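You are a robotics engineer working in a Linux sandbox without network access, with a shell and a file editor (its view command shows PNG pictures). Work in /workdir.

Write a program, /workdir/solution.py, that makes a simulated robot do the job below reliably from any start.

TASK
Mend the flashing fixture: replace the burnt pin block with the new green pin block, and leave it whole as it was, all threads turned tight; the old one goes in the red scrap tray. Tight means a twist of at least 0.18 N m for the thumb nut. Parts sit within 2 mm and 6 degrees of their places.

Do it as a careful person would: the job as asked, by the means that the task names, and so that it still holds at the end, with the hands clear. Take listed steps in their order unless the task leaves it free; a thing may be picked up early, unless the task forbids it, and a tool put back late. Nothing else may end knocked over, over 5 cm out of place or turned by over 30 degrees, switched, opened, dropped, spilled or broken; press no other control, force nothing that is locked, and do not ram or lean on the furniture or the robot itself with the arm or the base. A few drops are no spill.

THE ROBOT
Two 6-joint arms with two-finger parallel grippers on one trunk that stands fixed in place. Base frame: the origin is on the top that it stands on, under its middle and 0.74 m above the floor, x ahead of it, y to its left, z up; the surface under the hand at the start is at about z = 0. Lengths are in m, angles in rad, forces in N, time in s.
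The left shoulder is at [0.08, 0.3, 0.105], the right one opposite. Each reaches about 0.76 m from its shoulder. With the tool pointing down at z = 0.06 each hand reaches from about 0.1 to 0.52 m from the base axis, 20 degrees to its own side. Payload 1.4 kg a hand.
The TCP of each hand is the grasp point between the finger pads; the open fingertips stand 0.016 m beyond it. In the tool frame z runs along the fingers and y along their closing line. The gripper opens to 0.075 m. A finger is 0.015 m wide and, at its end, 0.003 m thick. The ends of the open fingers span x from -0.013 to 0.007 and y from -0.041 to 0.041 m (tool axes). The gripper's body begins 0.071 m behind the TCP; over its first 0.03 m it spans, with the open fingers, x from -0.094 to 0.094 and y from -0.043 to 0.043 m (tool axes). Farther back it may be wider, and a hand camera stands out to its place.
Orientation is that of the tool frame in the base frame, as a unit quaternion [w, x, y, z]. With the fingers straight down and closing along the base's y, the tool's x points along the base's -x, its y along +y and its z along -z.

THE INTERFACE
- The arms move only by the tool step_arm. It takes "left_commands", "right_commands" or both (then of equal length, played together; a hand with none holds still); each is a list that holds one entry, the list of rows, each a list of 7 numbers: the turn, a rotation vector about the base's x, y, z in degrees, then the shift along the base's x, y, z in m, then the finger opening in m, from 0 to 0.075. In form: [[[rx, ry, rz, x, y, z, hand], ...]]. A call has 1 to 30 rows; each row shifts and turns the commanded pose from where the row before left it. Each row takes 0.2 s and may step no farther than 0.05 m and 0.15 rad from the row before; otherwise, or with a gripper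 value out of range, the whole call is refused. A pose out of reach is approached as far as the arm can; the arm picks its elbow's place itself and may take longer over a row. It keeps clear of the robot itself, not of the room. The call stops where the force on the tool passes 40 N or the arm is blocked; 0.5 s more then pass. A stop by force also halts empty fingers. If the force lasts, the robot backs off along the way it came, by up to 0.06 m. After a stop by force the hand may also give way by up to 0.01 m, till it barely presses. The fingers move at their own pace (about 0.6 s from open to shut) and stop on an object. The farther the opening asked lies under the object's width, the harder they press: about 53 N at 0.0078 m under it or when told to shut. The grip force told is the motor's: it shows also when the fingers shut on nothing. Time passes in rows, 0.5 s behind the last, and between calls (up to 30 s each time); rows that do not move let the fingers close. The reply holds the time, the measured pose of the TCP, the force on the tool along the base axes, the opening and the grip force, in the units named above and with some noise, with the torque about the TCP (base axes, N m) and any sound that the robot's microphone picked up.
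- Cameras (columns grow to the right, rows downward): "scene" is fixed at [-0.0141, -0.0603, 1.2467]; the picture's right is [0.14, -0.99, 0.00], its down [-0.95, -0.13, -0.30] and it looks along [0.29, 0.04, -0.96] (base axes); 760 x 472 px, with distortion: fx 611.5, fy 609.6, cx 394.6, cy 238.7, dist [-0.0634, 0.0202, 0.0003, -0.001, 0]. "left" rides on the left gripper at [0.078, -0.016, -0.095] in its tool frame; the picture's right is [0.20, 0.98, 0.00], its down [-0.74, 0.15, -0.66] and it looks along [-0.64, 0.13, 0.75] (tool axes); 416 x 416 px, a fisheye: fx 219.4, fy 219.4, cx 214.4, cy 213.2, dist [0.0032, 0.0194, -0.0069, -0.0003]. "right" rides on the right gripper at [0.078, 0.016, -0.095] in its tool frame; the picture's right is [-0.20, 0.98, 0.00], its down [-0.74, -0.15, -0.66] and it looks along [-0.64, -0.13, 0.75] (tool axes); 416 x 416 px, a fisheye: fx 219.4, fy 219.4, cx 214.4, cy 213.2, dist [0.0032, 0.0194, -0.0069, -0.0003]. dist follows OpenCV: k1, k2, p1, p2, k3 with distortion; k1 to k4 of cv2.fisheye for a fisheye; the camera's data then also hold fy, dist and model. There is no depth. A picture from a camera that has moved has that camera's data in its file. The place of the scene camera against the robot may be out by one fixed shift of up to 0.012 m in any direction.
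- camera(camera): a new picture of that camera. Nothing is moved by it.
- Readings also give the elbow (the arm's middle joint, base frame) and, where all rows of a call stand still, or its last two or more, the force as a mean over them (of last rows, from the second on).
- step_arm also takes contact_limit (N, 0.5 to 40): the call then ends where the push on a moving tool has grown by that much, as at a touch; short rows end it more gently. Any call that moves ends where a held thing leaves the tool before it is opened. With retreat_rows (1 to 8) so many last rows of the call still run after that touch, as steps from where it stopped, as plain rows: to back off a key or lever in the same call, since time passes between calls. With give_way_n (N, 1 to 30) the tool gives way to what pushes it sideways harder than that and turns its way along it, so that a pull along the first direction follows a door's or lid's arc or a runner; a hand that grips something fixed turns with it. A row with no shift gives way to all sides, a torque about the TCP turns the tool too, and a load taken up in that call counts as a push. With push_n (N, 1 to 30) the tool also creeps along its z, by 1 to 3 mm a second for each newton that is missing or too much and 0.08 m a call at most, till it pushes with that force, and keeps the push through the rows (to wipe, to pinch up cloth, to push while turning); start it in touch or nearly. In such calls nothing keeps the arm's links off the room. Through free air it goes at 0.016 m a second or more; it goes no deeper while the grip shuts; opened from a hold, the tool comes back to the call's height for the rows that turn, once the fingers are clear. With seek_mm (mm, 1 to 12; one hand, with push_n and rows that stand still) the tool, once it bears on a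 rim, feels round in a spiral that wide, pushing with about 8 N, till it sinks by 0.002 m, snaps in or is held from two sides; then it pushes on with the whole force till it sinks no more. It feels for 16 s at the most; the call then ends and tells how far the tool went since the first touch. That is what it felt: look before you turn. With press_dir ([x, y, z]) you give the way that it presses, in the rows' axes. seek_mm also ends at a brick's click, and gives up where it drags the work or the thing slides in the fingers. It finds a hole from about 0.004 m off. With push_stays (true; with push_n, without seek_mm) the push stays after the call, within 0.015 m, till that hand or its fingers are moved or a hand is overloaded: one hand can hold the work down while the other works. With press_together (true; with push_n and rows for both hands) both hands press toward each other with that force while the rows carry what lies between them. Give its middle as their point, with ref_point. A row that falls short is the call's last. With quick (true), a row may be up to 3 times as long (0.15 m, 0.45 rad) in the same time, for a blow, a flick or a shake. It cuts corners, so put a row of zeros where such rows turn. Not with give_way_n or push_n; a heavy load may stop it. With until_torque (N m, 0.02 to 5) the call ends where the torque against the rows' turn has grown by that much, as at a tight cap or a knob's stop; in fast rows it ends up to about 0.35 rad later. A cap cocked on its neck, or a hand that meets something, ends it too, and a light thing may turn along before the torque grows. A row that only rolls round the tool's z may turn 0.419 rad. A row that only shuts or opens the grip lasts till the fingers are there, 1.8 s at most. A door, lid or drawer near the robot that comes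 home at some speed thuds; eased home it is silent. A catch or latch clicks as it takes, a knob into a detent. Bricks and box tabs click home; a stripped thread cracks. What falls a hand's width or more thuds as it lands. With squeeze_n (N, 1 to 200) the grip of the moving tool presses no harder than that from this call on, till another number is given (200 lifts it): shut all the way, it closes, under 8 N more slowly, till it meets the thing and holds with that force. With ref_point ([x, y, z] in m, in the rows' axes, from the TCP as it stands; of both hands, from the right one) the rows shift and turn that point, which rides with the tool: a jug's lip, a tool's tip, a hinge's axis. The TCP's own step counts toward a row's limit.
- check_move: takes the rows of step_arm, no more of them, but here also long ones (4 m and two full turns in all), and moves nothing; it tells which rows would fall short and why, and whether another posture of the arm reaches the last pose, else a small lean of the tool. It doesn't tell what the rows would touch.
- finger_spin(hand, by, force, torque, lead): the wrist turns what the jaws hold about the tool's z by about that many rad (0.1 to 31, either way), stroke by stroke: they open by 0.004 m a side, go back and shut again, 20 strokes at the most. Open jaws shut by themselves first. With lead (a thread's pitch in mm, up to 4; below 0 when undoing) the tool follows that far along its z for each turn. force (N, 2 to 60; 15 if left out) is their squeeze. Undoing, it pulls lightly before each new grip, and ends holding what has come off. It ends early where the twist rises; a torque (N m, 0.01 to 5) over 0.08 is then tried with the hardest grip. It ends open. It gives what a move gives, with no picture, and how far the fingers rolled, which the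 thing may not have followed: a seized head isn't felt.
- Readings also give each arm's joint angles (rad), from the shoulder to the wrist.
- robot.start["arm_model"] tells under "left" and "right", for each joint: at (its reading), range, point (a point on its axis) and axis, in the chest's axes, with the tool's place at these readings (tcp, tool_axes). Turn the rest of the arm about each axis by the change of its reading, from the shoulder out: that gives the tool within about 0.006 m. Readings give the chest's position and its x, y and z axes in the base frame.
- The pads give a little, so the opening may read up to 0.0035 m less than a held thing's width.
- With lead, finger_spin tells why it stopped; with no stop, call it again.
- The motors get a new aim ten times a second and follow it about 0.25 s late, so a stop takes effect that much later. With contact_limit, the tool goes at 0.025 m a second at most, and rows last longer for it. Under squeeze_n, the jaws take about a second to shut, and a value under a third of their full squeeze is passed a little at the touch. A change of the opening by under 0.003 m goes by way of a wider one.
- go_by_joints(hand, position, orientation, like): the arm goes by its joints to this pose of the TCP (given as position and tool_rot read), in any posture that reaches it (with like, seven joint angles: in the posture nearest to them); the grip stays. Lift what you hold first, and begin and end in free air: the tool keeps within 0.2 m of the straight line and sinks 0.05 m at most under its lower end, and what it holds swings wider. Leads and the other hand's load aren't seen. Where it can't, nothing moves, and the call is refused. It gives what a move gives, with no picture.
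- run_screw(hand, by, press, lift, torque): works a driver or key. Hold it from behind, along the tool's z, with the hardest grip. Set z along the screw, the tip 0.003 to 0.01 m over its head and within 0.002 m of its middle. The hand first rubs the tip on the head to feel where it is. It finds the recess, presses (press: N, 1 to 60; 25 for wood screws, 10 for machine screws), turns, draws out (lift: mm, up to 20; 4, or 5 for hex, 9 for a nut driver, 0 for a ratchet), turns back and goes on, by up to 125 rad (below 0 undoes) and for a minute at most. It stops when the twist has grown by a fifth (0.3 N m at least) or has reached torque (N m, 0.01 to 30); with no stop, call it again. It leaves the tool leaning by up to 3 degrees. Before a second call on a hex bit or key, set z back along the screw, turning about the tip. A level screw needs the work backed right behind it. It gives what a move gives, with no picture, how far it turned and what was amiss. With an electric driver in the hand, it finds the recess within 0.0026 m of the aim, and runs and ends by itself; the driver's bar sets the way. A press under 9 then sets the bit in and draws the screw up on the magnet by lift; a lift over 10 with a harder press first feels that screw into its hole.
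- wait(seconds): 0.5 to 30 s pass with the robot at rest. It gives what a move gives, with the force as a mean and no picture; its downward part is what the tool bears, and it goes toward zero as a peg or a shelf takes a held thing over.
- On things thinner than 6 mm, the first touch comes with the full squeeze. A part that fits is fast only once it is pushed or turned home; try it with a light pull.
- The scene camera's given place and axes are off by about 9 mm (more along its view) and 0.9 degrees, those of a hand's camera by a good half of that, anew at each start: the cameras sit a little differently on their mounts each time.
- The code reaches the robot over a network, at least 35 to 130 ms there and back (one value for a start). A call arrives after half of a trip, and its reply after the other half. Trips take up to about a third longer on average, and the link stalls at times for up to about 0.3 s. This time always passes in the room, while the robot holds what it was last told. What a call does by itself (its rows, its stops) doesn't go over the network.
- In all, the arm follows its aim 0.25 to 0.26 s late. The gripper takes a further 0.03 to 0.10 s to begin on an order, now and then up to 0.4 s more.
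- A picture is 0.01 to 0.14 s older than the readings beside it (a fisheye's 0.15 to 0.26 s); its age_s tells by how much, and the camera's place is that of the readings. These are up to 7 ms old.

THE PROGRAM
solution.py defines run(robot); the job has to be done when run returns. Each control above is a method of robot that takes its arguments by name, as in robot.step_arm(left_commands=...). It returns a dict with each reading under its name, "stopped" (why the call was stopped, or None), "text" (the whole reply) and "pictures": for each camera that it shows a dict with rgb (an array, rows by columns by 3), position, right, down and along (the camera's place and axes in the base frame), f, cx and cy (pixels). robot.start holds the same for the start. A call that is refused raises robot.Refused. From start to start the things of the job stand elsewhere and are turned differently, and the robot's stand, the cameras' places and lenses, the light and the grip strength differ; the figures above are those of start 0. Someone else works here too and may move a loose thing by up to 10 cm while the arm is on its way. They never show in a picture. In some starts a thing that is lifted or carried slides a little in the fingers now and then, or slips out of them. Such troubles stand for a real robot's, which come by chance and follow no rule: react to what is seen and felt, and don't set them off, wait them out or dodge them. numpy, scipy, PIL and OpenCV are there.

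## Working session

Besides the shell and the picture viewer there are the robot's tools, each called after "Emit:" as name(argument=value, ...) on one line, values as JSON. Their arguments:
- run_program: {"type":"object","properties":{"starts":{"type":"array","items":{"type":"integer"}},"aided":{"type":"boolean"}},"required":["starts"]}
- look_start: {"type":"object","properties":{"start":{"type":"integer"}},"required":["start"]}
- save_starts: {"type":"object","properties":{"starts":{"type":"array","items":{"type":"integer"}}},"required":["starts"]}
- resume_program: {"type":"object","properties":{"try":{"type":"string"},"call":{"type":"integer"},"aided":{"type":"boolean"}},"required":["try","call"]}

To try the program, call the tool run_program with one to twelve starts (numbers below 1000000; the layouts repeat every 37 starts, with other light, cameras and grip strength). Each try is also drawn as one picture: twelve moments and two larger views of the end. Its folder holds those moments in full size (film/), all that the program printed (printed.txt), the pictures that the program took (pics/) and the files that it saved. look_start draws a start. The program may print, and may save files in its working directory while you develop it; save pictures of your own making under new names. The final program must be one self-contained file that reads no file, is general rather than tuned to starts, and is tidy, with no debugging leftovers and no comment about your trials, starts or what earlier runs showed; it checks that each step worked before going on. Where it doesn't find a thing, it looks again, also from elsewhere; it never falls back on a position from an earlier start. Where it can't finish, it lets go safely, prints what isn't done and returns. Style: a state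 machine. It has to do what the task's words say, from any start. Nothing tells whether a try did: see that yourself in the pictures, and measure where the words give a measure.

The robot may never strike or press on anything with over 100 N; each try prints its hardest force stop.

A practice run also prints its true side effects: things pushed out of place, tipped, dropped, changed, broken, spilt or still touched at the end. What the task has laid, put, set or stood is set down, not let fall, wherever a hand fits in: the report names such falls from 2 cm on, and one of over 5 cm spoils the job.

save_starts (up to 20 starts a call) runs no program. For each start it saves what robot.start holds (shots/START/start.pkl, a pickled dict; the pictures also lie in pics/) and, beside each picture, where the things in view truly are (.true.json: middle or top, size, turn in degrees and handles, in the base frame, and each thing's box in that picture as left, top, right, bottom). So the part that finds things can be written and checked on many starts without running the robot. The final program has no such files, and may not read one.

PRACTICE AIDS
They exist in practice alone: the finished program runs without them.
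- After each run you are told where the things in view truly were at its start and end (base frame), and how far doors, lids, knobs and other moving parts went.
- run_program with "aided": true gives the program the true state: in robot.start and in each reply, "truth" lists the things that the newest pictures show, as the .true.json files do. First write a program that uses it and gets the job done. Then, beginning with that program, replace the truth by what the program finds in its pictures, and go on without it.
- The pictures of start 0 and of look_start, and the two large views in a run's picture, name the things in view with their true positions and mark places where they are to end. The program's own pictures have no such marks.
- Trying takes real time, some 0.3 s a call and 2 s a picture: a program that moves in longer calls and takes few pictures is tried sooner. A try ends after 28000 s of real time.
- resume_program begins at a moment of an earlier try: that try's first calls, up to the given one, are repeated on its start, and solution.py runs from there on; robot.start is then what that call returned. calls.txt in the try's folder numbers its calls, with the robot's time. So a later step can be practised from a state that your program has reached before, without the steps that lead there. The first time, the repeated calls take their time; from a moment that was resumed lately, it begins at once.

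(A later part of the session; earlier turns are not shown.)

```bash
cd /workdir; cat dev/src/g_job.py
```

```text
# ---------------------------------------------------------------- the job

class Job:
    """The state machine. Each state does one step, checks it and returns the next state."""

    # Places to look from: x and y from the fixture, the height and the turn. y and turn are the left arm's.
    VIEWS = [(-0.06, 0.11, 0.125, -30), (0.02, 0.05, 0.125, 0), (0.0, 0.03, 0.12, -80)]
    MORE_VIEWS = [(0.04, 0.18, 0.14, 0), (-0.1, 0.2, 0.14, -30), (-0.1, 0.02, 0.14, -90), (0.03, 0.26, 0.14, 60)]
    PATIENCE = 10  # troubles with one part before giving up
    REPEATS = 30  # of one state with one part before giving up
    SWING = 100 * DEG  # of the wrist, to either side
    TIGHT = 0.35  # N m as read, the wrist's friction included

    def __init__(self, robot):
        self.link, self.bench = Link(robot), Bench()
        self.arms = [Arm(self.link, "left"), Arm(self.link, "right")]
        self.planner = Planner(self.bench, self.arms)
        self.arm = self.arms[0]  # the one at work; the other waits at home
        self.part = self.grip = None
        self.troubles, self.visits = Counter(), Counter()

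    def run(self):
        state = self.begin
        while state:
            state = self.advance(state)

    def advance(self, state):
        self.visits[state.__name__, self.part] += 1
        try:
            following = state()
        except Trouble as trouble:
            print(f"{state.__name__}, {self.part.name if self.part else 'bench'}: {trouble}")
            self.troubles[self.part] += 1
            if state in (self.pick, self.grasp):
                self.planner.failures[self.part, self.arm, self.grip.kind] += 1
            if state == self.park and self.arm.load and self.part.spot is not None:
                self.part.tried.append(self.part.spot)
            following = self.recover
        stuck = self.troubles[self.part] >= self.PATIENCE or max(self.visits.values()) >= self.REPEATS
        return self.give_up if stuck and following else following

    # What the states share

    def use(self, arm):
        if arm is not self.arm:
            self.travel(self.arm.home)
            self.arm = arm

    def travel(self, goal):
        self.arm.move(*self.planner.route(self.arm, goal))

    def rise(self, height):
        """Go straight up, gently."""
        tool = self.arm.tool()
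        self.arm.move(*self.arm.path(tool, raised(tool, height))[1:], pace=0.008)

    def view(self, arm, x, y, z, turn):
        self.use(arm)
        self.travel(self.bench.base.frame @ tool_at((x, y * arm.side, z), turn * arm.side * DEG))

    def look(self):
        """A picture from the working hand; it also tells where the hand and its load truly are."""
        arm, marks = self.arm, self.bench.landmarks()
        picture = arm.look()
        if arm.load and not arm.grip.makeshift and not arm.find_hold(picture):
            print(f"the {arm.load.name} does not show clearly in the fingers")
        picture.carried = arm.carried()
        picture.oriented = arm.take_bearings(picture, [(mark.shape, mark.frame) for mark in marks],
                                             self.bench.things(*marks) + picture.carried).good
        picture.carried = arm.carried()
        return picture

    def sight(self, part):
        """Look at a part that the hand is near; tells whether both are placed."""
        picture = self.look()
        if part.seated:
            return picture.oriented
        if not self.bench.locate(picture, part):
            return False
        if not self.bench.on_fixture(part.frame):
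            self.arm.take_bearings(picture, [(part.shape, part.frame)], self.bench.things(part))
        return True

    def line_up(self, goal):
        """Bring the tool onto the frame that goal() gives, by looking and correcting."""
        for _ in range(4):
            self.arm.settle(goal())
            oriented = self.look().oriented
            error = gap(goal(), self.arm.tool())
            if oriented and norm(error[:2]) < 0.0009 and abs(error[2]) < 0.0015 and abs(error[5]) < 0.6 * DEG:
                return
        if not oriented:
            raise Trouble("the fixture does not show")

    def hunt(self, thing):
        """Look for a thing from all round, first with the hand at work."""
        arms = [self.arm] if self.arm.load else sorted(self.arms, key=lambda arm: arm is not self.arm)
        for views in (self.VIEWS, self.MORE_VIEWS):
            for arm in arms:
                for view in views:
                    self.view(arm, *view)
                    if self.bench.locate(self.look(), thing):
                        return
        raise Trouble(f"the {thing.name} was not found")

    def nut_height(self, nut):
        """Look how high the nut sits on its stud; where it does not show, the height reckoned from its turns."""
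        picture = self.look()
        quality, frame = self.bench.fit(picture, nut, nut.frame, spread(0.3, 0.3, 3, 0.5, 0.5, 0.1))
        return frame[2, 3] if quality > 0.6 and picture.oriented else nut.frame[2, 3]

    def on_nut(self, nut, turn):
        """The tool frame for gripping the nut with the wrist turned by so much."""
        place = nut.frame[:3, 3] + nut.grips[0].tool[:3, 3]
        return tool_at(place, self.arm.chain.bearing(place) + turn)

    def wind_up(self, nut, turn):
        """Bring the open fingers round the nut with the wrist turned by so much."""
        arm, tool = self.arm, self.on_nut(nut, turn)
        arm.opening = nut.grips[0].opening
        if norm(gap(tool, arm.tool())[:3]) > 0.01:
            self.travel(raised(tool, 0.025))
            self.look()
            arm.trim()
            arm.move(*arm.path(arm.tool(), tool)[1:], pace=0.008)
            if not self.look().oriented:
                raise Trouble("the fixture does not show")
        else:
            arm.roll(tool_at(tool[:3, 3], arm.chain.heading(arm.tool())), tool)
        arm.settle(arm.path(arm.tool(), tool)[-1], 0.002)

    def stroke(self, nut, sense, squeeze):
        """Turn the nut by one swing of the wrist, down the thread if sense is 1 and up if it is -1."""
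        arm, start = self.arm, self.on_nut(nut, sense * self.SWING)
        self.wind_up(nut, sense * self.SWING)
        nut.frame = raised(nut.frame, -sense * self.SWING / np.pi * nut.PITCH)
        arm.opening = 0.0
        arm.roll(start, self.on_nut(nut, -sense * self.SWING), squeeze_n=squeeze)
        if abs(arm.read("opening") - nut.WIDTH) > 0.004:
            raise Trouble("the fingers have lost it")

    def feel(self, tool, height):
        """Touch the level that lies this far under the fingertips' place, and go up from there."""
        arm, level = self.arm, raised(tool, -height)
        arm.lower(raised(level, -0.005), level[2, 3] + 0.0025)
        touched = arm.tool()[2, 3]
        if touched > level[2, 3] + 0.006:
            raise Trouble("the hand meets something on the way down")
        if height <= 0.002:
            return arm.move(arm.sink_to(touched + 0.001))
        spare = 0.0019
        for _ in range(4):
            arm.settle(raised(tool, touched - level[2, 3] + spare))
            arm.loosen()
            excess = arm.tool()[2, 3] - touched - height - 0.0013
            if abs(excess) < 0.0009:
                return
            spare -= excess / 2

    def lift(self):
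        """Draw the part that the fingers are shut on clear; tells whether it came. If not, they let go."""
        arm, part, grip, tool = self.arm, self.part, self.grip, self.arm.tool()
        step = gap(inv(tool) @ part.frame, inv(grip.tool)) * [1, 0, 1, 0, 1, 0]
        arm.take(part, grip, moved(inv(grip.tool), step))
        seated, part.seated = part.seated, False
        if not arm.draw(raised(tool, self.bench.headroom(part, part.frame))):
            arm.move(tool, pace=0.008)
            part.seated = seated and part in self.bench.nuts
            arm.open(grip.opening)
            return False
        self.planner.failures.clear()
        self.bench.vacate(part)
        self.look()
        if part.lie != UPRIGHT and not grip.makeshift:
            arm.take(part, grip._replace(makeshift=True), arm.hold @ part.tip(grip))
        return True

    def set_down(self, frame):
        """Lower the load onto this frame, which lies just below, and let go."""
        arm, part = self.arm, self.arm.load
        tool = frame @ inv(arm.hold)
        if not arm.lower(raised(tool, -0.01), tool[2, 3] + 0.004):
            raise Trouble("it met nothing to rest on")
        if arm.tool()[2, 3] > tool[2, 3] + 0.007:
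            raise Trouble("it met something on the way down")
        part.frame = levelled(arm.tool() @ arm.hold, frame[2, 3])
        arm.release()
        if way_out(tool).any():
            arm.move(pose(way_out(tool) + 0.002 * UP) @ arm.tool(), pace=0.004)
        self.rise(0.04)

    # States

    def begin(self):
        """Find the fixture in the scene camera's picture or, failing that, from the hands."""
        bench, picture = self.bench, Picture(self.link.shot("scene"))
        others = [(arm, y) for y in (0.15, 0.05) for arm in self.arms]
        while not bench.find_fixture(picture):
            if not others:
                raise Trouble("the fixture was not found")
            arm, y = others.pop(0)
            self.use(arm)
            self.travel(tool_at((0.3, y * arm.side, 0.14), 0))
            picture = arm.look()
        for thing in (bench.tray, bench.new):
            thing.frame = bench.discover(picture, thing)
        return self.survey

    def survey(self):
        """Look round with both hands for the tray, the green block and room for the parts."""
        bench = self.bench
        for arm in self.arms:
            mounted = False
            for view in self.VIEWS:
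                self.view(arm, *view)
                mounted = mounted or arm.find_mount()
                picture = self.look()
                if picture.oriented:
                    for thing in (bench.tray, bench.new):
                        if thing.frame is None or norm(thing.frame[:2, 3] - picture.camera[:2, 3]) < 0.15:
                            bench.locate(picture, thing)
                    bench.note_mat(picture)
            if not mounted:
                raise Trouble(f"the {arm.hand} fingers do not show clearly")
        return self.allot

    def allot(self):
        """Keep the handiest room on the mat for the parts that are hardest to place."""
        for thing in (self.bench.tray, self.bench.new):
            if thing.frame is None:
                self.hunt(thing)
        for part in (self.bench.plate, self.bench.bridge, self.bench.board):
            hold = self.planner.choose_hold(part, False)
            part.spot = self.planner.choose_spot(hold.arm, hold.grip, part)
        return self.choose

    def choose(self):
        """Pick the next part to work on, and the arm for it."""
        bench, due = self.bench, self.bench.due()
        if not due:
            return self.inspect
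        part = self.part = due[0]
        if part is bench.old and bench.in_tray(part) and (self.troubles[part] > 3 or not self.planner.can_take(part)):
            print("the burnt pin block has fallen into the tray where the fingers do not get at it")
            bench.scrapped = True
            return self.choose
        if part in bench.nuts and part.seated:
            self.use(self.planner.spinner(part))
            return self.screw if bench.scrapped else self.unscrew
        _, arm, self.grip = self.planner.choose_hold(part, bench.scrapped or part is bench.old)
        self.use(arm)
        return self.pick

    def unscrew(self):
        """Turn the nut till it has climbed to the end of its thread, and lift it off."""
        nut = self.part
        nut.tight = False
        self.stroke(nut, -1, nut.squeeze)
        while nut.frame[2, 3] < nut.seat[2, 3]:
            self.stroke(nut, -1, nut.squeeze)
        nut.frame = self.bench.seat_of(nut)
        self.grip = nut.grips[0]._replace(tool=inv(nut.frame) @ self.on_nut(nut, self.SWING))
        if self.lift():
            return self.deliver
        nut.frame = levelled(nut.frame, min(self.nut_height(nut) + 0.001, nut.seat[2, 3]))
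        return self.unscrew

    def pick(self):
        """Bring the open fingers down round the part."""
        def has_changed():
            change = gap(part.frame, planned)
            return norm(change[:3]) > 0.015 or abs(change[5]) > 10 * DEG or part.lie != lie

        arm, part, grip, bench = self.arm, self.part, self.grip, self.bench
        planned, lie, nested = part.frame, part.lie, part is bench.board and bench.at_seat(part, part.frame)
        arm.opening = grip.width + arm.SPARE if nested else grip.opening
        self.travel(raised(planned @ grip.tool, 0.045))
        if not self.sight(part):
            part.misses.append(planned[:3, 3])
            self.planner.failures[part, arm, grip.kind] += 0.4
            return self.find
        if has_changed():
            self.planner.failures[part, arm, grip.kind] += 0.4 * (part.lie != UPRIGHT)
            return self.choose
        if part is bench.new and lie == UPRIGHT and not bench.label_read:
            raise Trouble("its label does not show from this side")
        # For a low grip the height is felt out: on the board's own disc in the nest, else on the mat.
        tips = grip.kind.place[2]
        ledge = BOARD_DISC if nested else 0.0 if tips < 0.004 and part.frame[2, 3] == 0 else None
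        for height in (part.top - tips + 0.006, 0.0 if ledge is None else 0.002):
            planned = part.frame
            arm.move(*arm.path(arm.tool(), raised(planned @ grip.tool, height))[1:], pace=0.008)
            if not self.sight(part) or has_changed():
                raise Trouble("it does not show under the hand")
            arm.settle(raised(part.frame @ grip.tool, height))
        if ledge is not None:
            self.feel(part.frame @ grip.tool, tips - ledge)
        return self.grasp

    def grasp(self):
        """Shut the fingers, a little higher if they catch on something wider, and lift the part."""
        arm, part, wide = self.arm, self.part, self.arm.opening
        for _ in range(3):
            excess = arm.shut(part.squeeze) - self.grip.width
            if -0.004 < excess < 0.002:
                break
            arm.open(wide)
            if excess < 0:
                raise Trouble("the fingers have missed it")
            arm.settle(raised(arm.tool(), 0.0015))
        else:
            raise Trouble("the fingers do not get to its sides")
        if self.lift():
            return self.deliver
        if part in self.bench.nuts and self.bench.at_seat(part, part.frame):
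            part.frame, part.seated = self.bench.seat_of(part), True
        raise Trouble("it does not come away")

    def deliver(self):
        """Decide where the load goes."""
        arm, part = self.arm, self.part
        if not self.bench.scrapped and part is not self.bench.old:
            return self.park
        if self.planner.choose_goal(arm, arm.present_grip(), part) is None:
            return self.park
        return self.discard if part is self.bench.old else self.seat

    def park(self):
        """Put the load down on bare mat."""
        arm, part, bench = self.arm, self.part, self.bench
        part.spot = self.planner.choose_spot(arm, arm.present_grip(), part)
        self.travel(raised(part.spot, 0.035) @ inv(arm.hold))
        bench.note_strays(self.look())
        if not bench.is_free(part, part.spot):
            raise Trouble("the spot is taken")
        arm.move(*arm.path(arm.tool(), raised(part.spot, 0.008) @ inv(arm.hold))[1:], pace=0.008)
        self.set_down(part.spot)
        part.spot = None
        return self.check

    def discard(self):
        """Put the burnt block down in the tray."""
        arm, bench = self.arm, self.bench
        for height in (0.06, 0.035):
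            goal = self.planner.choose_goal(arm, arm.present_grip(), bench.old)
            if goal is None:
                return self.park
            self.travel(raised(goal, height) @ inv(arm.hold))
            if not bench.locate(self.look(), bench.tray):
                self.hunt(bench.tray)
                return self.deliver
        goal = flat_pose(*bench.tray.frame[:2, 3], bench.TRAY_FLOOR, yaw_of(goal))
        if norm(gap(goal, arm.tool() @ arm.hold)[:2]) > 0.012:
            raise Trouble("the tray has moved")
        arm.move(*arm.path(arm.tool(), raised(goal, 0.008) @ inv(arm.hold))[1:], pace=0.008)
        self.set_down(goal)
        bench.scrapped = True
        return self.check

    def seat(self):
        """Put the load in its place in the fixture, and see that it is all the way down."""
        arm, part, bench = self.arm, self.part, self.bench
        goal = self.planner.choose_goal(arm, arm.present_grip(), part)
        if goal is None:
            return self.park
        over = raised(goal, part.entry + 0.004 - goal[2, 3])
        self.travel(raised(over, 0.012) @ inv(arm.hold))
        self.look()
        self.line_up(lambda: over @ inv(arm.hold))
        for attempt in range(3):
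            tool = goal @ inv(arm.hold)
            if attempt:
                arm.jiggle(tool)
            arm.lower(raised(tool, -0.008), tool[2, 3] + 0.002, most=7)
            self.look()
            off = gap(arm.tool() @ arm.hold, goal)
            if norm(off[:2]) > 0.0016 + 0.0003 * self.troubles[part]:
                break
            if part in bench.nuts and off[2] < -0.004:
                part.lay(OVERTURNED)
                arm.take(part, arm.grip._replace(makeshift=True), arm.hold @ pose(UP * 0.004))
                raise Trouble("it finds no thread, so it is upside down")
            if off[2] < 0.002:
                arm.release()
                part.frame = bench.seat_of(part)
                return self.verify
        raise Trouble(f"it stays {norm(off[:3]):.4f} m from its place")

    def verify(self):
        """See that the part has stayed in its seat; from two sides unless the studs hold it."""
        arm, part = self.arm, self.part
        self.rise(0.03)
        place = np.r_[part.frame[:2, 3], max(arm.tool()[2, 3], 0.1)]
        bearing = arm.chain.bearing(place)
        turn = wrap(arm.chain.heading(arm.tool()) - bearing)
        pictures, needed = [], 1 if part.entry == STUD_TOP else 2
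        for swing in (0, 100, 10, 90):
            if swing:
                self.travel(tool_at(place, bearing + turn - np.copysign(swing * DEG, turn)))
            pictures.append(self.look())
            if len(pictures) >= needed and self.bench.shows_seated(pictures[-needed:], part):
                part.seated = True
                return self.choose
        raise Trouble("it does not sit in its place")

    def check(self):
        """See how the part that has left the fingers lies."""
        return self.choose if self.sight(self.part) else self.find

    def screw(self):
        """Run the nut down with a light grip, which slips before it could do harm."""
        nut = self.part
        while nut.frame[2, 3] > nut.HOME + 0.0003:
            self.stroke(nut, 1, 12)
        return self.tighten

    def tighten(self):
        """Turn the nut in small steps till it takes the torque, and see that it is down."""
        nut, arm = self.part, self.arm
        for _ in range(4):
            self.wind_up(nut, self.SWING)
            nut.frame = levelled(nut.frame, max(self.nut_height(nut) - 0.0005, nut.HOME))
            if nut.frame[2, 3] > nut.HOME + 0.002:
                return self.screw
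            if abs(arm.shut(60) - nut.WIDTH) > 0.004:
                raise Trouble("the fingers have missed it")
            turn, step = self.SWING, 6 * DEG
            while turn > -self.SWING:
                turn -= step
                arm.move(arm.reachable(self.on_nut(nut, turn)))
                torque = arm.read("ft_torque")[2]
                if torque > self.TIGHT:
                    arm.open(nut.grips[0].opening)
                    nut.frame, nut.tight = levelled(nut.frame, nut.HOME), True
                    self.rise(0.02)
                    return self.choose
                step = (5 if torque > 0.13 else 16) * DEG
        raise Trouble("it does not come tight")

    def find(self):
        """Look for a part that is not where it was."""
        self.hunt(self.part)
        return self.choose

    def inspect(self):
        """Look over the finished work."""
        bench = self.bench
        self.part = bench.old
        self.hunt(bench.tray)
        if not bench.locate(self.look(), bench.old):
            self.hunt(bench.old)
        return self.choose if bench.due() else self.finish

    def recover(self):
        """Get clear of the work, and go on from how things stand."""
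        arm, part = self.arm, self.part
        if not arm.load:
            arm.let_go()
        if arm.tool()[2, 3] < 0.11:
            self.rise(0.025)
        arm.trim()
        if part is None:
            return self.begin if self.bench.base.frame is None else self.survey
        if arm.load:
            return self.deliver
        return self.choose if part.seated else self.check

    def give_up(self):
        """Put down what is held, draw back and tell what is left to do."""
        arm, bench = self.arm, self.bench
        with suppress(Trouble):
            if arm.load:
                self.park()
        with suppress(Trouble):
            if arm.load:
                arm.lower(arm.sink_to(FINGER_REACH), arm.tool()[2, 3])
        with suppress(Trouble):
            arm.let_go()
            self.travel(arm.home)
        left = [f"the {part.name} is not {'in the tray' if part is bench.old else 'in its place'}"
                for part in (bench.old, bench.new, *bench.stack)
                if not (bench.scrapped if part is bench.old else part.seated)]
        left += [f"the {nut.name} is not tight" for nut in bench.nuts if not nut.tight]
        print("Not done:", "; ".join(left) or "the last check")

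    def finish(self):
        """Take the hand clear of the work."""
        self.travel(self.arm.home)
        print("Done: the green pin block is fitted, both nuts are tight and the burnt block is in the tray.")


def run(robot):
    Job(robot).run()
```

```bash
cd /workdir; cat dev/src/e_bench.py dev/src/f_plan.py
```

```text
# ---------------------------------------------------------------- the bench

UPRIGHT, ON_SIDE, OVERTURNED = range(3)


def is_propped(frame):
    """Whether a thing at this frame is up on something, wholly or with one side."""
    return frame[2, 3] > 0.01 or (frame[2, 3] > 0.003 and tilt_of(frame) > 8 * DEG)


class Thing:
    """Something on the bench, and its frame as last seen."""

    def __init__(self, name, shape, period):
        self.name, self.frame, self.seated, self.lie = name, None, False, UPRIGHT
        self.handled = False
        self.misses = []  # places where a close look did not find it
        self.reshape(shape, period)

    def reshape(self, shape, period):
        self.shape, self.points = shape, shape_points(shape)
        self.period = period * DEG  # the turn after which it looks the same; 0 if it is round
        self.size = np.ptp(self.points, axis=0)
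        self.top = self.points[:, 2].max()


# A way to take a part: the tool's frame in the part's, the width there and the opening to come down with.
# Grips that differ only in their lean are of one kind. A makeshift serves only to move it to a free spot.
Grip = namedtuple("Grip", "tool width opening kind makeshift")
Kind = namedtuple("Kind", "place turn")
FAR_LEANS = (0, -15, 15, -30, 30)  # the hand reaches farther when it leans


def grips(places, width, opening, turns, leans=(0,), makeshift=False):
    """Grips with the fingertips at each of the places, and the tool turned and leaning by these degrees."""
    return [Grip(tool_at(place + UP * FINGER_NEAR * abs(np.sin(lean * DEG)), turn * DEG, lean * DEG)
                 @ pose(-UP * FINGER_REACH), width, opening, Kind(place, turn), makeshift)
            for place in places for turn in turns for lean in leans]


class Part(Thing):
    """A piece of the fixture.

    seat is its foot in the fixture's frame, entry the foot's height where it first meets the fixture,
    twist the degrees by which it may sit askew between the fingers.
    """

    def __init__(self, name, shape, period, seat, entry, ways, squeeze=40, twist=0.5):
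        super().__init__(name, shape, period)
        self.seat, self.entry, self.grips, self.squeeze, self.twist = pose(seat), entry, ways, squeeze, twist
        self.spot = None  # a place on the mat that is kept free for it
        self.tight = True  # only a nut can be loose
        self.tried = []  # places where it has lain already, or could not be put down
        # For each way to lie: the upright part's frame within it, its shape, period and grips.
        self.lies = [(np.eye(4), shape, period, ways)]

    def lay(self, lie):
        """Take it to lie this way. If it has tumbled, the grips that are no makeshifts serve to tip it."""
        self.lie, (_, shape, period, self.grips) = lie, self.lies[lie]
        self.reshape(shape, period)


class Tumbler(Part):
    """A part that the hand can set upright again.

    When it lies on its side, slant is how far the hand can lean, edgeways is the place and width of a grip
    on its two faces, and its foot shows.
    """

    def __init__(self, name, shape, period, seat, entry, ways, height, slant, edgeways, foot=()):
        super().__init__(name, shape, period, seat, entry, ways)
        width, opening = ways[0].width, ways[0].opening
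        side, over = pose((-0.009, 0, width / 2), rot([0, np.pi / 2, 0])), pose(UP * height, rot([0, np.pi, 0]))
        self.lies += [(side, [Turned(solid, side) for solid in (*shape, *foot)], 360,
                       grips([(0, 0, width - 0.0185)], width, opening, [0], [-slant])
                       + grips([(0, 0, width - 0.0175)], width, opening, (0, 180), FAR_LEANS, True)
                       + grips([edgeways[0]], edgeways[1], 0.034, (90, 270), FAR_LEANS, True)),
                      (over, [Turned(solid, over) for solid in shape], period,
                       grips([(0, 0, height - 0.012)], width, opening, range(0, 360, 90), [-35])
                       + grips([(0, 0, height - 0.011)], width, opening, range(0, 360, period or 30), makeshift=True))]

    def tip(self, grip):
        """Take it to lie a quarter turn nearer upright; returns its new frame within the old."""
        change = flat_pose(0, 0, 0, grip.kind.turn * DEG) @ self.lies[self.lie][0] @ inv(self.lies[self.lie - 1][0])
        self.lay(self.lie - 1)
        return change


class Nut(Tumbler):
    """A thumb nut. Its seat is where the thread begins; screwed home, its foot is at HOME."""

    HOME, PITCH, WIDTH = 0.059, 0.001, 0.0256

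    def __init__(self, name, y):
        super().__init__(name, NUT, 0, (0, y, 0.065), STUD_TOP,
                         grips([(0, 0, 0.006)], self.WIDTH, 0.046, range(0, 360, 30))
                         + grips([(0, 0, 0.007)], self.WIDTH, 0.038, range(0, 360, 30), FAR_LEANS, True),
                         0.014, 37, ((-0.002, 0, 0.007), 0.014), [NUT_COLLAR])


class Bridge(Part):
    """The red bridge. From its side it is turned till it stands on the rim of its feet, and drops onto them."""

    def __init__(self):
        super().__init__("red bridge", BRIDGE, 180, (0, 0, 0.04), STUD_TOP,
                         grips([(0, 0, 0.008)], 0.022, 0.042, (90, 270), (0, -8, 8))
                         + grips([(0, y, 0.008) for y in (-0.05, 0.05)], 0.022, 0.034, (90, 270), makeshift=True))
        side, places = pose((-0.014, 0, 0.011), rot([0, np.pi / 2, 0])), [(0, y, 0.008) for y in (-0.028, 0.028)]
        self.lies.append((side, [Turned(solid, side) for solid in LYING_BRIDGE], 360,
                          grips(places, 0.01, 0.03, (90, 270))
                          + grips(places, 0.01, 0.03, (90, 270), FAR_LEANS, True)))

    def tip(self, grip):
        """Take it to be upright; returns the frame, within the old, that it will drop into."""
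        rim = pose((BRIDGE_FOOT, 0, 0))
        self.lay(UPRIGHT)
        return self.lies[ON_SIDE][0] @ rim @ pose(turn=rot([0, -21 * DEG, 0])) @ inv(rim)


class Bench:
    """What lies where. The fixture as the scene camera sees it anchors all frames."""

    LABEL = np.array([[x, y, 0.015] for x in (-0.0175, -0.0165) for y in np.linspace(-0.0155, -0.0095, 7)])
    TRAY_FLOOR = 0.004
    MAT_END, WALL = 0.13, -0.44  # behind and to the right of the fixture's middle
    LEVELS = (0, 0.006, 0.018, 0.033, 0.04, 0.059, STUD_TOP)  # the mat, the parked plate and the fixture's tiers
    # How a thing may lie on the mat, in its seat, and on top of another.
    LEVEL, FLAT, TILTED = spread(6, 6, 1.5, 1, 1, 15), spread(2, 2, 0.2, 0.3, 0.3, 15), spread(4, 4, 3, 4, 4, 15)

    def __init__(self):
        block = (90, (0, 0, 0.018), 0.022,
                 grips([(0, 0, 0.0095)], 0.042, 0.062, (0, 90, 180, 270), (0, -10, 10, -20, 20)),
                 0.018, 44, ((0, 0, 0.034), 0.015))
        self.old = Tumbler("burnt pin block", OLD_BLOCK, *block)
        self.new = Tumbler("green pin block", NEW_BLOCK, *block)
        self.plate = Part("nest plate", PLATE, 180, (0, 0, 0.034), STUD_TOP,
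                          grips([(0, 0, 0.0008)], 0.05, 0.07, (90, 270), (0, -6, 6))
                          + grips([(x, 0, 0.0008) for x in (-0.021, 0.021)], 0.008, 0.024, (90, 270), makeshift=True))
        self.board = Part("reference board", BOARD, 360, (0, 0, 0.037), 0.04,
                          grips([(-0.003, 0, 0.0037)], 0.023, 0.05, (90, 270), (0, -4, 4))
                          + grips([(-0.003, 0, 0.0048)], 0.023, 0.033, (90, 270), (0, -10, 10), True)
                          + grips([(0, 0, 0.0008)], 0.035, 0.046, range(0, 360, 30), makeshift=True),
                          squeeze=20, twist=3)
        self.bridge = Bridge()
        self.nuts = [Nut("left thumb nut", STUD_Y), Nut("right thumb nut", -STUD_Y)]
        self.base, self.tray = Thing("base", BASE, 180), Thing("scrap tray", TRAY, 90)
        self.stack = [self.plate, self.board, self.bridge, *self.nuts]  # over the pin block, from the bottom up
        self.scrapped = self.label_read = False
        self.bare = np.zeros(BENCH_CELLS.shape[:2], bool)

    def seat_of(self, part):
        return self.base.frame @ part.seat

    def goals(self, part):
        """The frames that the part may end in; none while it lies tumbled."""
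        if part.lie != UPRIGHT:
            return []
        frame = raised(self.tray.frame, self.TRAY_FLOOR) if part is self.old else self.seat_of(part)
        turns = range(0, 360, 30) if part is self.old or part in self.nuts else [0]
        return [frame @ flat_pose(0, 0, 0, turn * DEG) for turn in turns]

    def due(self):
        """The parts that still need work, in order: down to the burnt block, then up again."""
        if self.old.seated or self.at_seat(self.old, self.old.frame):
            return [part for part in self.stack[::-1] if part.frame[2, 3] > 0] + [self.old]
        return [self.old] * (not self.scrapped) + [part for part in (self.new, *self.stack)
                                                   if not (part.seated and part.tight)]

    def things(self, *but):
        """All that is known to lie about, as (shape, frame)."""
        return [(thing.shape, thing.frame) for thing in (self.base, self.old, self.new, self.tray, *self.stack)
                if thing.frame is not None and thing not in but]

    def landmarks(self):
        return [self.base] + [part for part in (self.plate, self.bridge) if part.seated]

    def on_fixture(self, frame):
        return (np.abs(apply(inv(self.base.frame), frame[:3, 3])[:2]) < BASE[0].hi[:2]).all()

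    def at_seat(self, part, frame):
        """Whether the part, at this frame, lies in its seat or very near it."""
        return part.lie == UPRIGHT and norm(gap(frame, self.seat_of(part))[:3]) < 0.008

    def headroom(self, part, frame):
        """How far the part has to be lifted from this frame to come clear."""
        return max(0.012, (part.entry + 0.004 - frame[2, 3]) * self.on_fixture(frame))

    # Finding things in pictures

    def find_fixture(self, picture):
        """Place the assembled fixture; tells whether it was found."""
        places = {part: flat_pose(*part.seat[:2, 3], Nut.HOME if part in self.nuts else part.seat[2, 3])
                  for part in (self.old, *self.stack)}
        parts = [(BASE, np.eye(4))] + [(part.shape, places[part]) for part in (self.plate, self.bridge, *self.nuts)]
        found = [search(picture, flat_pose(*middle[:2]), parts, 0.024, np.arange(-9, 10, 3) * DEG, grain=0.003)
                 for middle in blobs(picture, "red", 0.055, 8e-4, 6e-3)]
        score, frame = max(found, key=lambda x: x[0], default=(0, None))
        if score < 0.45:
            return False
        fit = Fit(picture, lambda step: inv(picture.camera) @ moved(frame, step),
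                  spread(5, 5, 0.01, 0.01, 0.01, 3), parts, reaches=(3, 2, 2))
        self.base.frame = levelled(moved(frame, fit.step), 0)
        for part, place in places.items():
            part.frame, part.seated = self.base.frame @ place, True
        return True

    def fit(self, picture, thing, frame, prior):
        """How well the picture shows the thing near this frame, from 0 to 1, and its frame there."""
        parts, others = [(thing.shape, np.eye(4))], self.things(thing) + picture.carried

        def guess():
            yaws = np.arange(-9, 10, 3) * DEG if thing.period else [0]
            return gap(search(picture, frame, parts, 0.012, yaws, others)[1], frame)

        fit = best_fit(picture, lambda step: inv(picture.camera) @ moved(frame, step), prior, parts,
                       [(shape, inv(frame) @ at) for shape, at in others], guess)
        frame = moved(frame, fit.step)
        return fit.quality * (fit.count >= 20 and fit.colour > 0.4 and not self.is_sunk(thing, frame)), frame

    def is_sunk(self, thing, frame):
        """Whether the thing, at this frame, would reach into the fixture's base."""
        return (np.abs(apply(inv(self.base.frame) @ frame, thing.points)) < BASE[0].hi - 0.005).all(1).any()

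    def is_other_nut(self, picture, thing, frame):
        """Whether the thing is a nut that, at this frame, would only be a view of the other one."""
        eye, middle = picture.camera[:3, 3], apply(frame, thing.points).mean(0, keepdims=True)
        others = [(nut.shape, nut.frame) for nut in self.nuts if nut is not thing and nut.frame is not None]
        return thing in self.nuts and hidden(eye, 1.5 * middle - 0.5 * eye, others)[0]

    def discover(self, picture, thing, level=0.0):
        """Where the thing seems to lie, on the mat or, at this level, on something else; or None."""
        parts, others = [(thing.shape, np.eye(4))], self.things(thing) + picture.carried
        mark = thing.shape[0]
        area = np.prod(np.sort(np.ptp(mark.samples[0], axis=0))[1:])
        grain = 0.002 if area < 0.0015 else 0.003
        yaws = np.arange(-thing.period / 2, thing.period / 2 + 1e-6, 3.2 * grain / norm(thing.size[:2]))
        last = 0.0 if thing.frame is None else yaw_of(thing.frame)
        farthest = self.base.frame[0, 3] + (0.14 if thing is self.plate else 0.19)  # the wood behind is tan too
        frames = [flat_pose(*middle[:2], level, last)
                  for middle in blobs(picture, mark.hue, level + 0.7 * thing.top, 0.2 * area, 3 * area, others)]
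        feet = [(0, y, 0) for y in ((0, -STUD_Y, STUD_Y) if thing.size[1] > 2 * STUD_Y else [0])]
        found = [search(picture, frame, parts, 0.012 + 0.12 * thing.size.max(), yaws, others, grain)
                 for frame in frames
                 if (clearance(apply(frame, feet), self.things(thing)) < 0.015 if level else frame[0, 3] < farthest)]

        def credible(frame):
            eye, points = picture.camera[:3, 3], apply(frame, thing.points)
            shown = picture.sees(picture.where(points)) & ~hidden(eye, points + unit(eye - points) * 0.003, others)
            return (shown.mean() > 0.6 and norm(frame[:3, 3] - eye) < 1.7 * eye[2]
                    and (thing is self.tray or clearance(points.mean(0)[None], others) > 0.003)
                    and not self.is_other_nut(picture, thing, frame)
                    and all(norm(miss[:2] - frame[:2, 3]) > 0.015 for miss in thing.misses))

        return next((frame for score, frame in sorted(found, key=lambda x: -x[0]) if score > 0.45 and credible(frame)),
                    None)

    def leanings(self, picture, thing, frame):
        """Frames that look much like this level one, but with one side of the thing up on another."""
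        eye, top, others = picture.camera[:3, 3], apply(frame, UP * thing.top), self.things(thing)
        for way in circle(4):
            span = np.abs(way) @ thing.size
            for angle in np.arctan(np.array([0.011, 0.023]) / span):
                turn = rot_z(yaw_of(frame)) @ rot(np.cross(way, UP) * angle)
                height = thing.top * np.cos(angle) + span / 2 * np.sin(angle)
                leaning = pose(eye + (top - eye) * (height - eye[2]) / (top[2] - eye[2]) - thing.top * turn[:, 2], turn)
< truncated lines 266-293 >
            if better > max(quality + 0.1, 0.68):
                quality, frame = better, elsewhere
                self.label_read &= thing is not self.new
        if quality and thing.lie == ON_SIDE and thing in self.stack:
            in_profile = abs(unit(apply(inv(frame), picture.camera[:3, 3]))[0]) < 0.4  # so its foot shows
            better, turned = best_of([frame @ flat_pose(0, 0, 0, np.pi)] * int(in_profile))
            if better > quality + 0.05:
                quality, frame = better, turned
        return quality, frame

    def locate(self, picture, thing):
        """Update where and how a loose thing lies; tells whether it shows."""
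        quality, frame = self.best_place(picture, thing)
        if quality < 0.75 and thing.handled and len(thing.lies) > 1:
            lie = thing.lie
            thing.lay(UPRIGHT if lie == ON_SIDE else ON_SIDE)
            better, other = self.best_place(picture, thing)
            if better > max(quality + 0.15, 0.7):
                quality, frame = better, other
            else:
                thing.lay(lie)
        if quality < 0.6:
            return False
        thing.frame = frame if is_propped(frame) else levelled(frame, self.floor(thing, frame))
        if thing in self.stack and thing.frame[2, 3] == 0:
            thing.spot = None
        if thing is self.new and thing.lie == UPRIGHT and not self.label_read:
            self.read_top(picture)
        if thing is self.old:
            self.scrapped &= self.in_tray(thing)
        return True

    def in_tray(self, part):
        return part.frame[2, 3] == self.TRAY_FLOOR

    def floor(self, thing, frame):
        """The height of what the thing lies on when off the fixture: the tray, the parked plate or the mat."""
        for under, half, height in ((self.tray, 0.04, self.TRAY_FLOOR), (self.plate, PLATE[0].hi[:2], self.plate.top)):
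            if (thing not in (under, self.tray) and under.frame is not None
                    and (np.abs(apply(inv(under.frame), frame[:3, 3])[:2]) < half).all()):
                return height
        return 0.0

    def resting(self, thing):
        """Frames in which the thing may have come to rest from where it last was."""
        frame = thing.frame
        if frame is None:
            return []
        if thing is self.tray or not self.on_fixture(frame):
            return [levelled(frame, self.floor(thing, frame))] + [frame] * int(is_propped(frame) and frame[2, 3] < 0.03)
        seat = levelled(frame, thing.seat[2, 3])
        if norm(gap(seat, self.seat_of(thing))[:2]) > 0.006:
            return [frame]
        return [seat, frame] + [levelled(frame, STUD_SHOULDER)] * (thing is self.plate)

    def perches(self, thing):
        """Frames in its seat, or over it on the studs, into which a thing may have fallen."""
        if not (thing.handled and thing.lie == UPRIGHT and is_propped(thing.frame)):
            return []
        turn = yaw_of(inv(self.seat_of(thing)) @ thing.frame)
        seat = self.seat_of(thing) @ flat_pose(0, 0, 0, turn - wrap(turn, thing.period or 2 * np.pi))
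        return [seat] + [levelled(seat, ledge) for ledge in (STUD_SHOULDER, STUD_TOP) if thing is self.plate]

    def shows_seated(self, pictures, part):
        """Whether the pictures agree that the part lies in its seat; one that stands high seems to shift."""
        fits = [self.fit(picture, part, self.seat_of(part), self.FLAT) for picture in pictures]
        offs = np.array([gap(frame, self.seat_of(part)) for _, frame in fits])
        off = offs.mean(0)
        return (all(picture.oriented and quality > 0.6 for picture, (quality, _) in zip(pictures, fits))
                and norm(np.ptp(offs[:, :2], axis=0)) < 0.0016
                and norm(off[:2]) < 0.002 and (abs(off[5]) < 4 * DEG or not part.period))

    def read_top(self, picture):
        """Turn the green block's frame so that its label lies where the seated block's belongs.

        If there is plain green where its pins should be, it lies upside down.
        """
        block = self.new
        pins = picture.where(apply(block.frame, 0.008 * circle(12) + UP * block.top))[None]
        if norm(picture.camera[:3, 3] - block.frame[:3, 3]) > 0.22:
            return
        if block.handled and picture.sees(pins).all() and sample(picture.hue("green"), pins).mean() > 0.8:
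            return block.lay(OVERTURNED)
        frames = [block.frame @ flat_pose(0, 0, 0, k * np.pi / 2) for k in range(4)]
        pixels = picture.where(np.array([apply(turned, self.LABEL) for turned in frames]))
        colours = sample(picture.image, pixels).mean(1)
        whiteness = np.where(picture.sees(pixels).all(1), colours[:, 0] / (colours[:, 1] + 0.05), np.nan)
        shown = np.sort(whiteness[~np.isnan(whiteness)])
        if len(shown) >= 3 and shown[-1] > shown[-2] + 0.12:
            block.frame, self.label_read = frames[np.nanargmax(whiteness)], True

    # Room on the mat

    def note_mat(self, picture):
        seen, bare = bare_cells(picture, self.things())
        self.bare[seen] = bare[seen]

    def note_strays(self, picture):
        """Mark where something has come to lie on the mat."""
        self.bare &= ~coloured_cells(picture, self.things() + picture.carried)

    def vacate(self, part):
        """Mark that the part has been lifted from where it lay."""
        if part.frame[2, 3] == 0:
            self.bare |= cv2.dilate(covered_cells([(part.shape, part.frame)]), np.ones((11, 11))) > 0
        part.tried.append(part.frame)
        part.frame, part.misses, part.handled = None, [], True
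        self.label_read &= part is not self.new

    def room(self, part):
        """For each cell, how far it lies from all that is in the part's way."""
        taken = self.things(part) + [(other.shape, other.spot) for other in self.stack
                                     if other.spot is not None and other is not part]
        free = cv2.morphologyEx(self.bare.astype(np.uint8), cv2.MORPH_CLOSE, np.ones((2, 2)))
        x = BENCH_CELLS[..., 0]
        free[(covered_cells(taken) > 0) | (x < 0.1) | (x > self.base.frame[0, 3] + self.MAT_END)] = 0
        return cv2.distanceTransform(free, cv2.DIST_L2, 5) * CELL

    @staticmethod
    def room_at(room, points, places, yaw):
        """The least room round these points of a part at each of the places."""
        points = places[:, None] + apply(flat_pose(0, 0, 0, yaw), points)
        return sample(room, (points - BENCH_CELLS[0, 0])[..., 1::-1] / CELL).min(1)

    def is_free(self, part, spot):
        return self.room_at(self.room(part), part.points, spot[None, :3, 3], yaw_of(spot))[0] > 0.01

    def free_spots(self, part, grip):
        """Frames on bare mat with room for the part and for the hand in this grip, the handiest first."""
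        hand = apply(grip.tool, hand_points(grip.opening))
        low = (hand[:, 2] < 0.012) & (norm(hand[:, :2]) > 0.07) & (lean_of(grip.tool) < LEVEL_HAND)
        points = np.vstack([part.points[::3], hand[low]])
        middle, room, places = self.base.frame[:3, 3], self.room(part), BENCH_CELLS[::7, ::7].reshape(-1, 3)
        places = places[norm(places - middle) < 0.27]
        spots = []
        for turn in np.arange(-180, 180, 30) * DEG:
            yaw = yaw_of(self.base.frame) + turn
            margin = self.room_at(room, points, places, yaw)
            cost = (norm(places - middle) + 8 * np.maximum(0.026 - margin, 0) + 0.015 * abs(turn)
                    + 0.5 * np.maximum(places[:, 0] - middle[0], 0))
            spots += [(cost[k], *places[k, :2], yaw) for k in np.flatnonzero(margin > 0.014)]
        return [flat_pose(x, y, 0, yaw) for _, x, y, yaw in sorted(spots)]

    def overreach(self, points):
        """How far the points go behind the mat or towards the robot's own frame.

        Behind the mat a card leans back, and to the left of it stands a rig with an upright front.
        """
        x, y, z = (points - self.base.frame[:3, 3]).T
        behind = x - self.MAT_END - 0.7 * z * ((y < 0.18) | (z > 0.07))
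        return max(0.0, behind.max(), 0.065 - points[:, 0].min(), 0.088 - norm(points[:, None, :2] - POSTS).min())


# ---------------------------------------------------------------- planning

Hold = namedtuple("Hold", "effort arm grip")


class Planner:
    """Chooses arms, grips, parking spots and routes."""

    def __init__(self, bench, arms):
        self.bench, self.arms = bench, arms
        self.failures = Counter()  # by part, arm and kind of grip, where the part now lies

    def effort(self, arm, grip, part, frame):
        """How awkward it is to hold the part like this at that frame; infinite if it cannot be done."""
        bench, tool, seated = self.bench, frame @ grip.tool, self.bench.at_seat(part, frame)
        across = -arm.side * tool[1, 3]  # towards the other arm
        if across > 0.11 or (seated and grip.makeshift):
            return np.inf
        slack = arm.slack(raised(tool, bench.headroom(part, frame)))
        if slack < -2 * DEG or arm.slack(tool) < DEG:
            return np.inf
        points = apply(tool, hand_points(grip.opening))
        if way_out(tool).any():
            points = np.vstack([points + share * way_out(tool) for share in (0, 0.5, 1)])
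        room = 1 if seated else clearance(points, bench.things(part))
        if room < 0.002 or points[:, 1].min() < bench.base.frame[1, 3] + bench.WALL:
            return np.inf
        lean = lean_of(tool)
        room = np.clip(room - 0.01 * lean, 0.002, 0.012)
        if grip.makeshift or part.lie != UPRIGHT:
            lean = 0
        stretch = norm(tool[:2, 3] - arm.chain.points[0, :2])  # far out the arm is soft
        return (np.exp(1 - slack / (4 * DEG)) + lean / (15 * DEG) + 0.012 / room - 1
                + 100 * bench.overreach(points) + 20 * max(across - 0.07, 0) + 25 * max(stretch - 0.4, 0))

    def holds(self, part, frames):
        """Each arm and grip with its least effort over these frames."""
        return [Hold(min(self.effort(arm, grip, part, frame) for frame in frames), arm, grip)
                for arm in self.arms for grip in part.grips]

    def onward_holds(self, part):
        """Each arm and grip with its effort where it ends: at the goal, or where it puts the part down tipped."""
        if part.lie == UPRIGHT:
            return self.holds(part, self.bench.goals(part))
        return [Hold(np.inf if grip.makeshift else self.tipping(arm, grip, part), arm, grip)
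                for arm in self.arms for grip in part.grips]

    def tipping(self, arm, grip, part):
        if part.lie == OVERTURNED:
            return 0
        tipped = grip._replace(tool=inv(part.tip(grip)) @ grip.tool, makeshift=True)
        effort = self.best_spot(arm, tipped, part)[0]
        part.lay(ON_SIDE)
        return effort

    @staticmethod
    def easiest(holds):
        return sorted((hold for hold in holds if hold.effort < np.inf), key=lambda hold: hold.effort)

    def can_take(self, part):
        return any(hold.effort < np.inf for hold in self.holds(part, [part.frame]))

    def choose_hold(self, part, to_goal):
        """How to take the part: with a grip that also serves at its goal if there is one."""
        here = self.holds(part, [part.frame])
        there = self.onward_holds(part) if to_goal or part.lie != UPRIGHT else here
        relay, whole = 3 + min(b.effort for b in there), []
        for a, b in zip(here, there):
            if a.grip.makeshift:
                onward = relay + lean_of(a.grip.tool) / (15 * DEG)
            else:
                onward = min(b.effort, relay) if part.lie == UPRIGHT else b.effort
            whole.append(a._replace(effort=a.effort + onward + 2.5 * self.failures[part, a.arm, a.grip.kind]))
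        for hold in self.easiest(whole):
            if hold.arm.clears_body(part.frame @ hold.grip.tool):
                return hold
        raise Trouble(f"no hand can take the {part.name} to where it has to go")

    def choose_goal(self, arm, grip, part):
        """The goal frame for the part in this grip, or None if it had better be taken afresh."""
        goals = self.bench.goals(part)
        efforts = [self.effort(arm, grip, part, goal) for goal in goals]
        least = min(efforts, default=np.inf)
        if least < 4 or (least < np.inf and least < 4 + min(hold.effort for hold in self.holds(part, goals))):
            return goals[np.argmin(efforts)]
        return None

    def best_spot(self, arm, grip, part):
        """Effort and frame of a free spot where this grip can put the part down, to be taken on if possible."""
        onward = {}
        for hold in self.easiest(self.onward_holds(part)):
            onward.setdefault((hold.arm, hold.grip.kind), hold)
        least = min((hold.effort for hold in onward.values()), default=0)
        kept = [part.spot] if part.spot is not None and self.bench.is_free(part, part.spot) else []
        best = (np.inf, None)
        for spot in (kept + self.bench.free_spots(part, grip))[:1500]:
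            repeats = sum(norm(gap(spot, other)[:2]) < 0.03 for other in part.tried)
            effort, then = self.effort(arm, grip, part, spot) + 4 * repeats, 20
            if effort < best[0]:
                for hold in onward.values():
                    if hold.effort - least < min(then, best[0] - effort):
                        then = min(then, hold.effort - least + self.effort(hold.arm, hold.grip, part, spot))
                best = min(best, (effort + then, spot), key=lambda x: x[0])
            if best[0] < 1.5:
                break
        return best

    def choose_spot(self, arm, grip, part):
        spot = self.best_spot(arm, grip, part)[1]
        if spot is None:
            raise Trouble(f"there is no room to put the {part.name} down")
        return spot

    def spinner(self, nut):
        """The arm that best reaches the nut through a whole stroke."""
        place = (self.bench.seat_of(nut) @ nut.grips[0].tool)[:3, 3]
        return max(self.arms, key=lambda arm: arm.slack(tool_at(place, arm.chain.bearing(place))))

    def route(self, arm, goal):
        """Tool frames from where the arm is to the goal: up, across as low as is clear, and down."""
        start, others = arm.tool(), self.bench.things()
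        points = hand_points(max(arm.opening, float(arm.read("opening"))))
        if arm.load:
            points = np.vstack([points, apply(arm.hold, arm.load.points)])
        for height in np.arange(max(start[2, 3], goal[2, 3]), 0.2, 0.008):
            over = [raised(frame, height - frame[2, 3]) for frame in (start, goal)]
            across = arm.path(*over)
            swept = np.vstack([apply(frame, points) for frame in across])
            if swept[:, 2].min() > 0.033 and clearance(swept[swept[:, 2] < 0.1], others) > 0.014:
                return arm.path(start, over[0])[1:] + across[1:] + arm.path(over[1], goal)[1:]
        raise Trouble(f"the {arm.hand} arm has no clear way")
```

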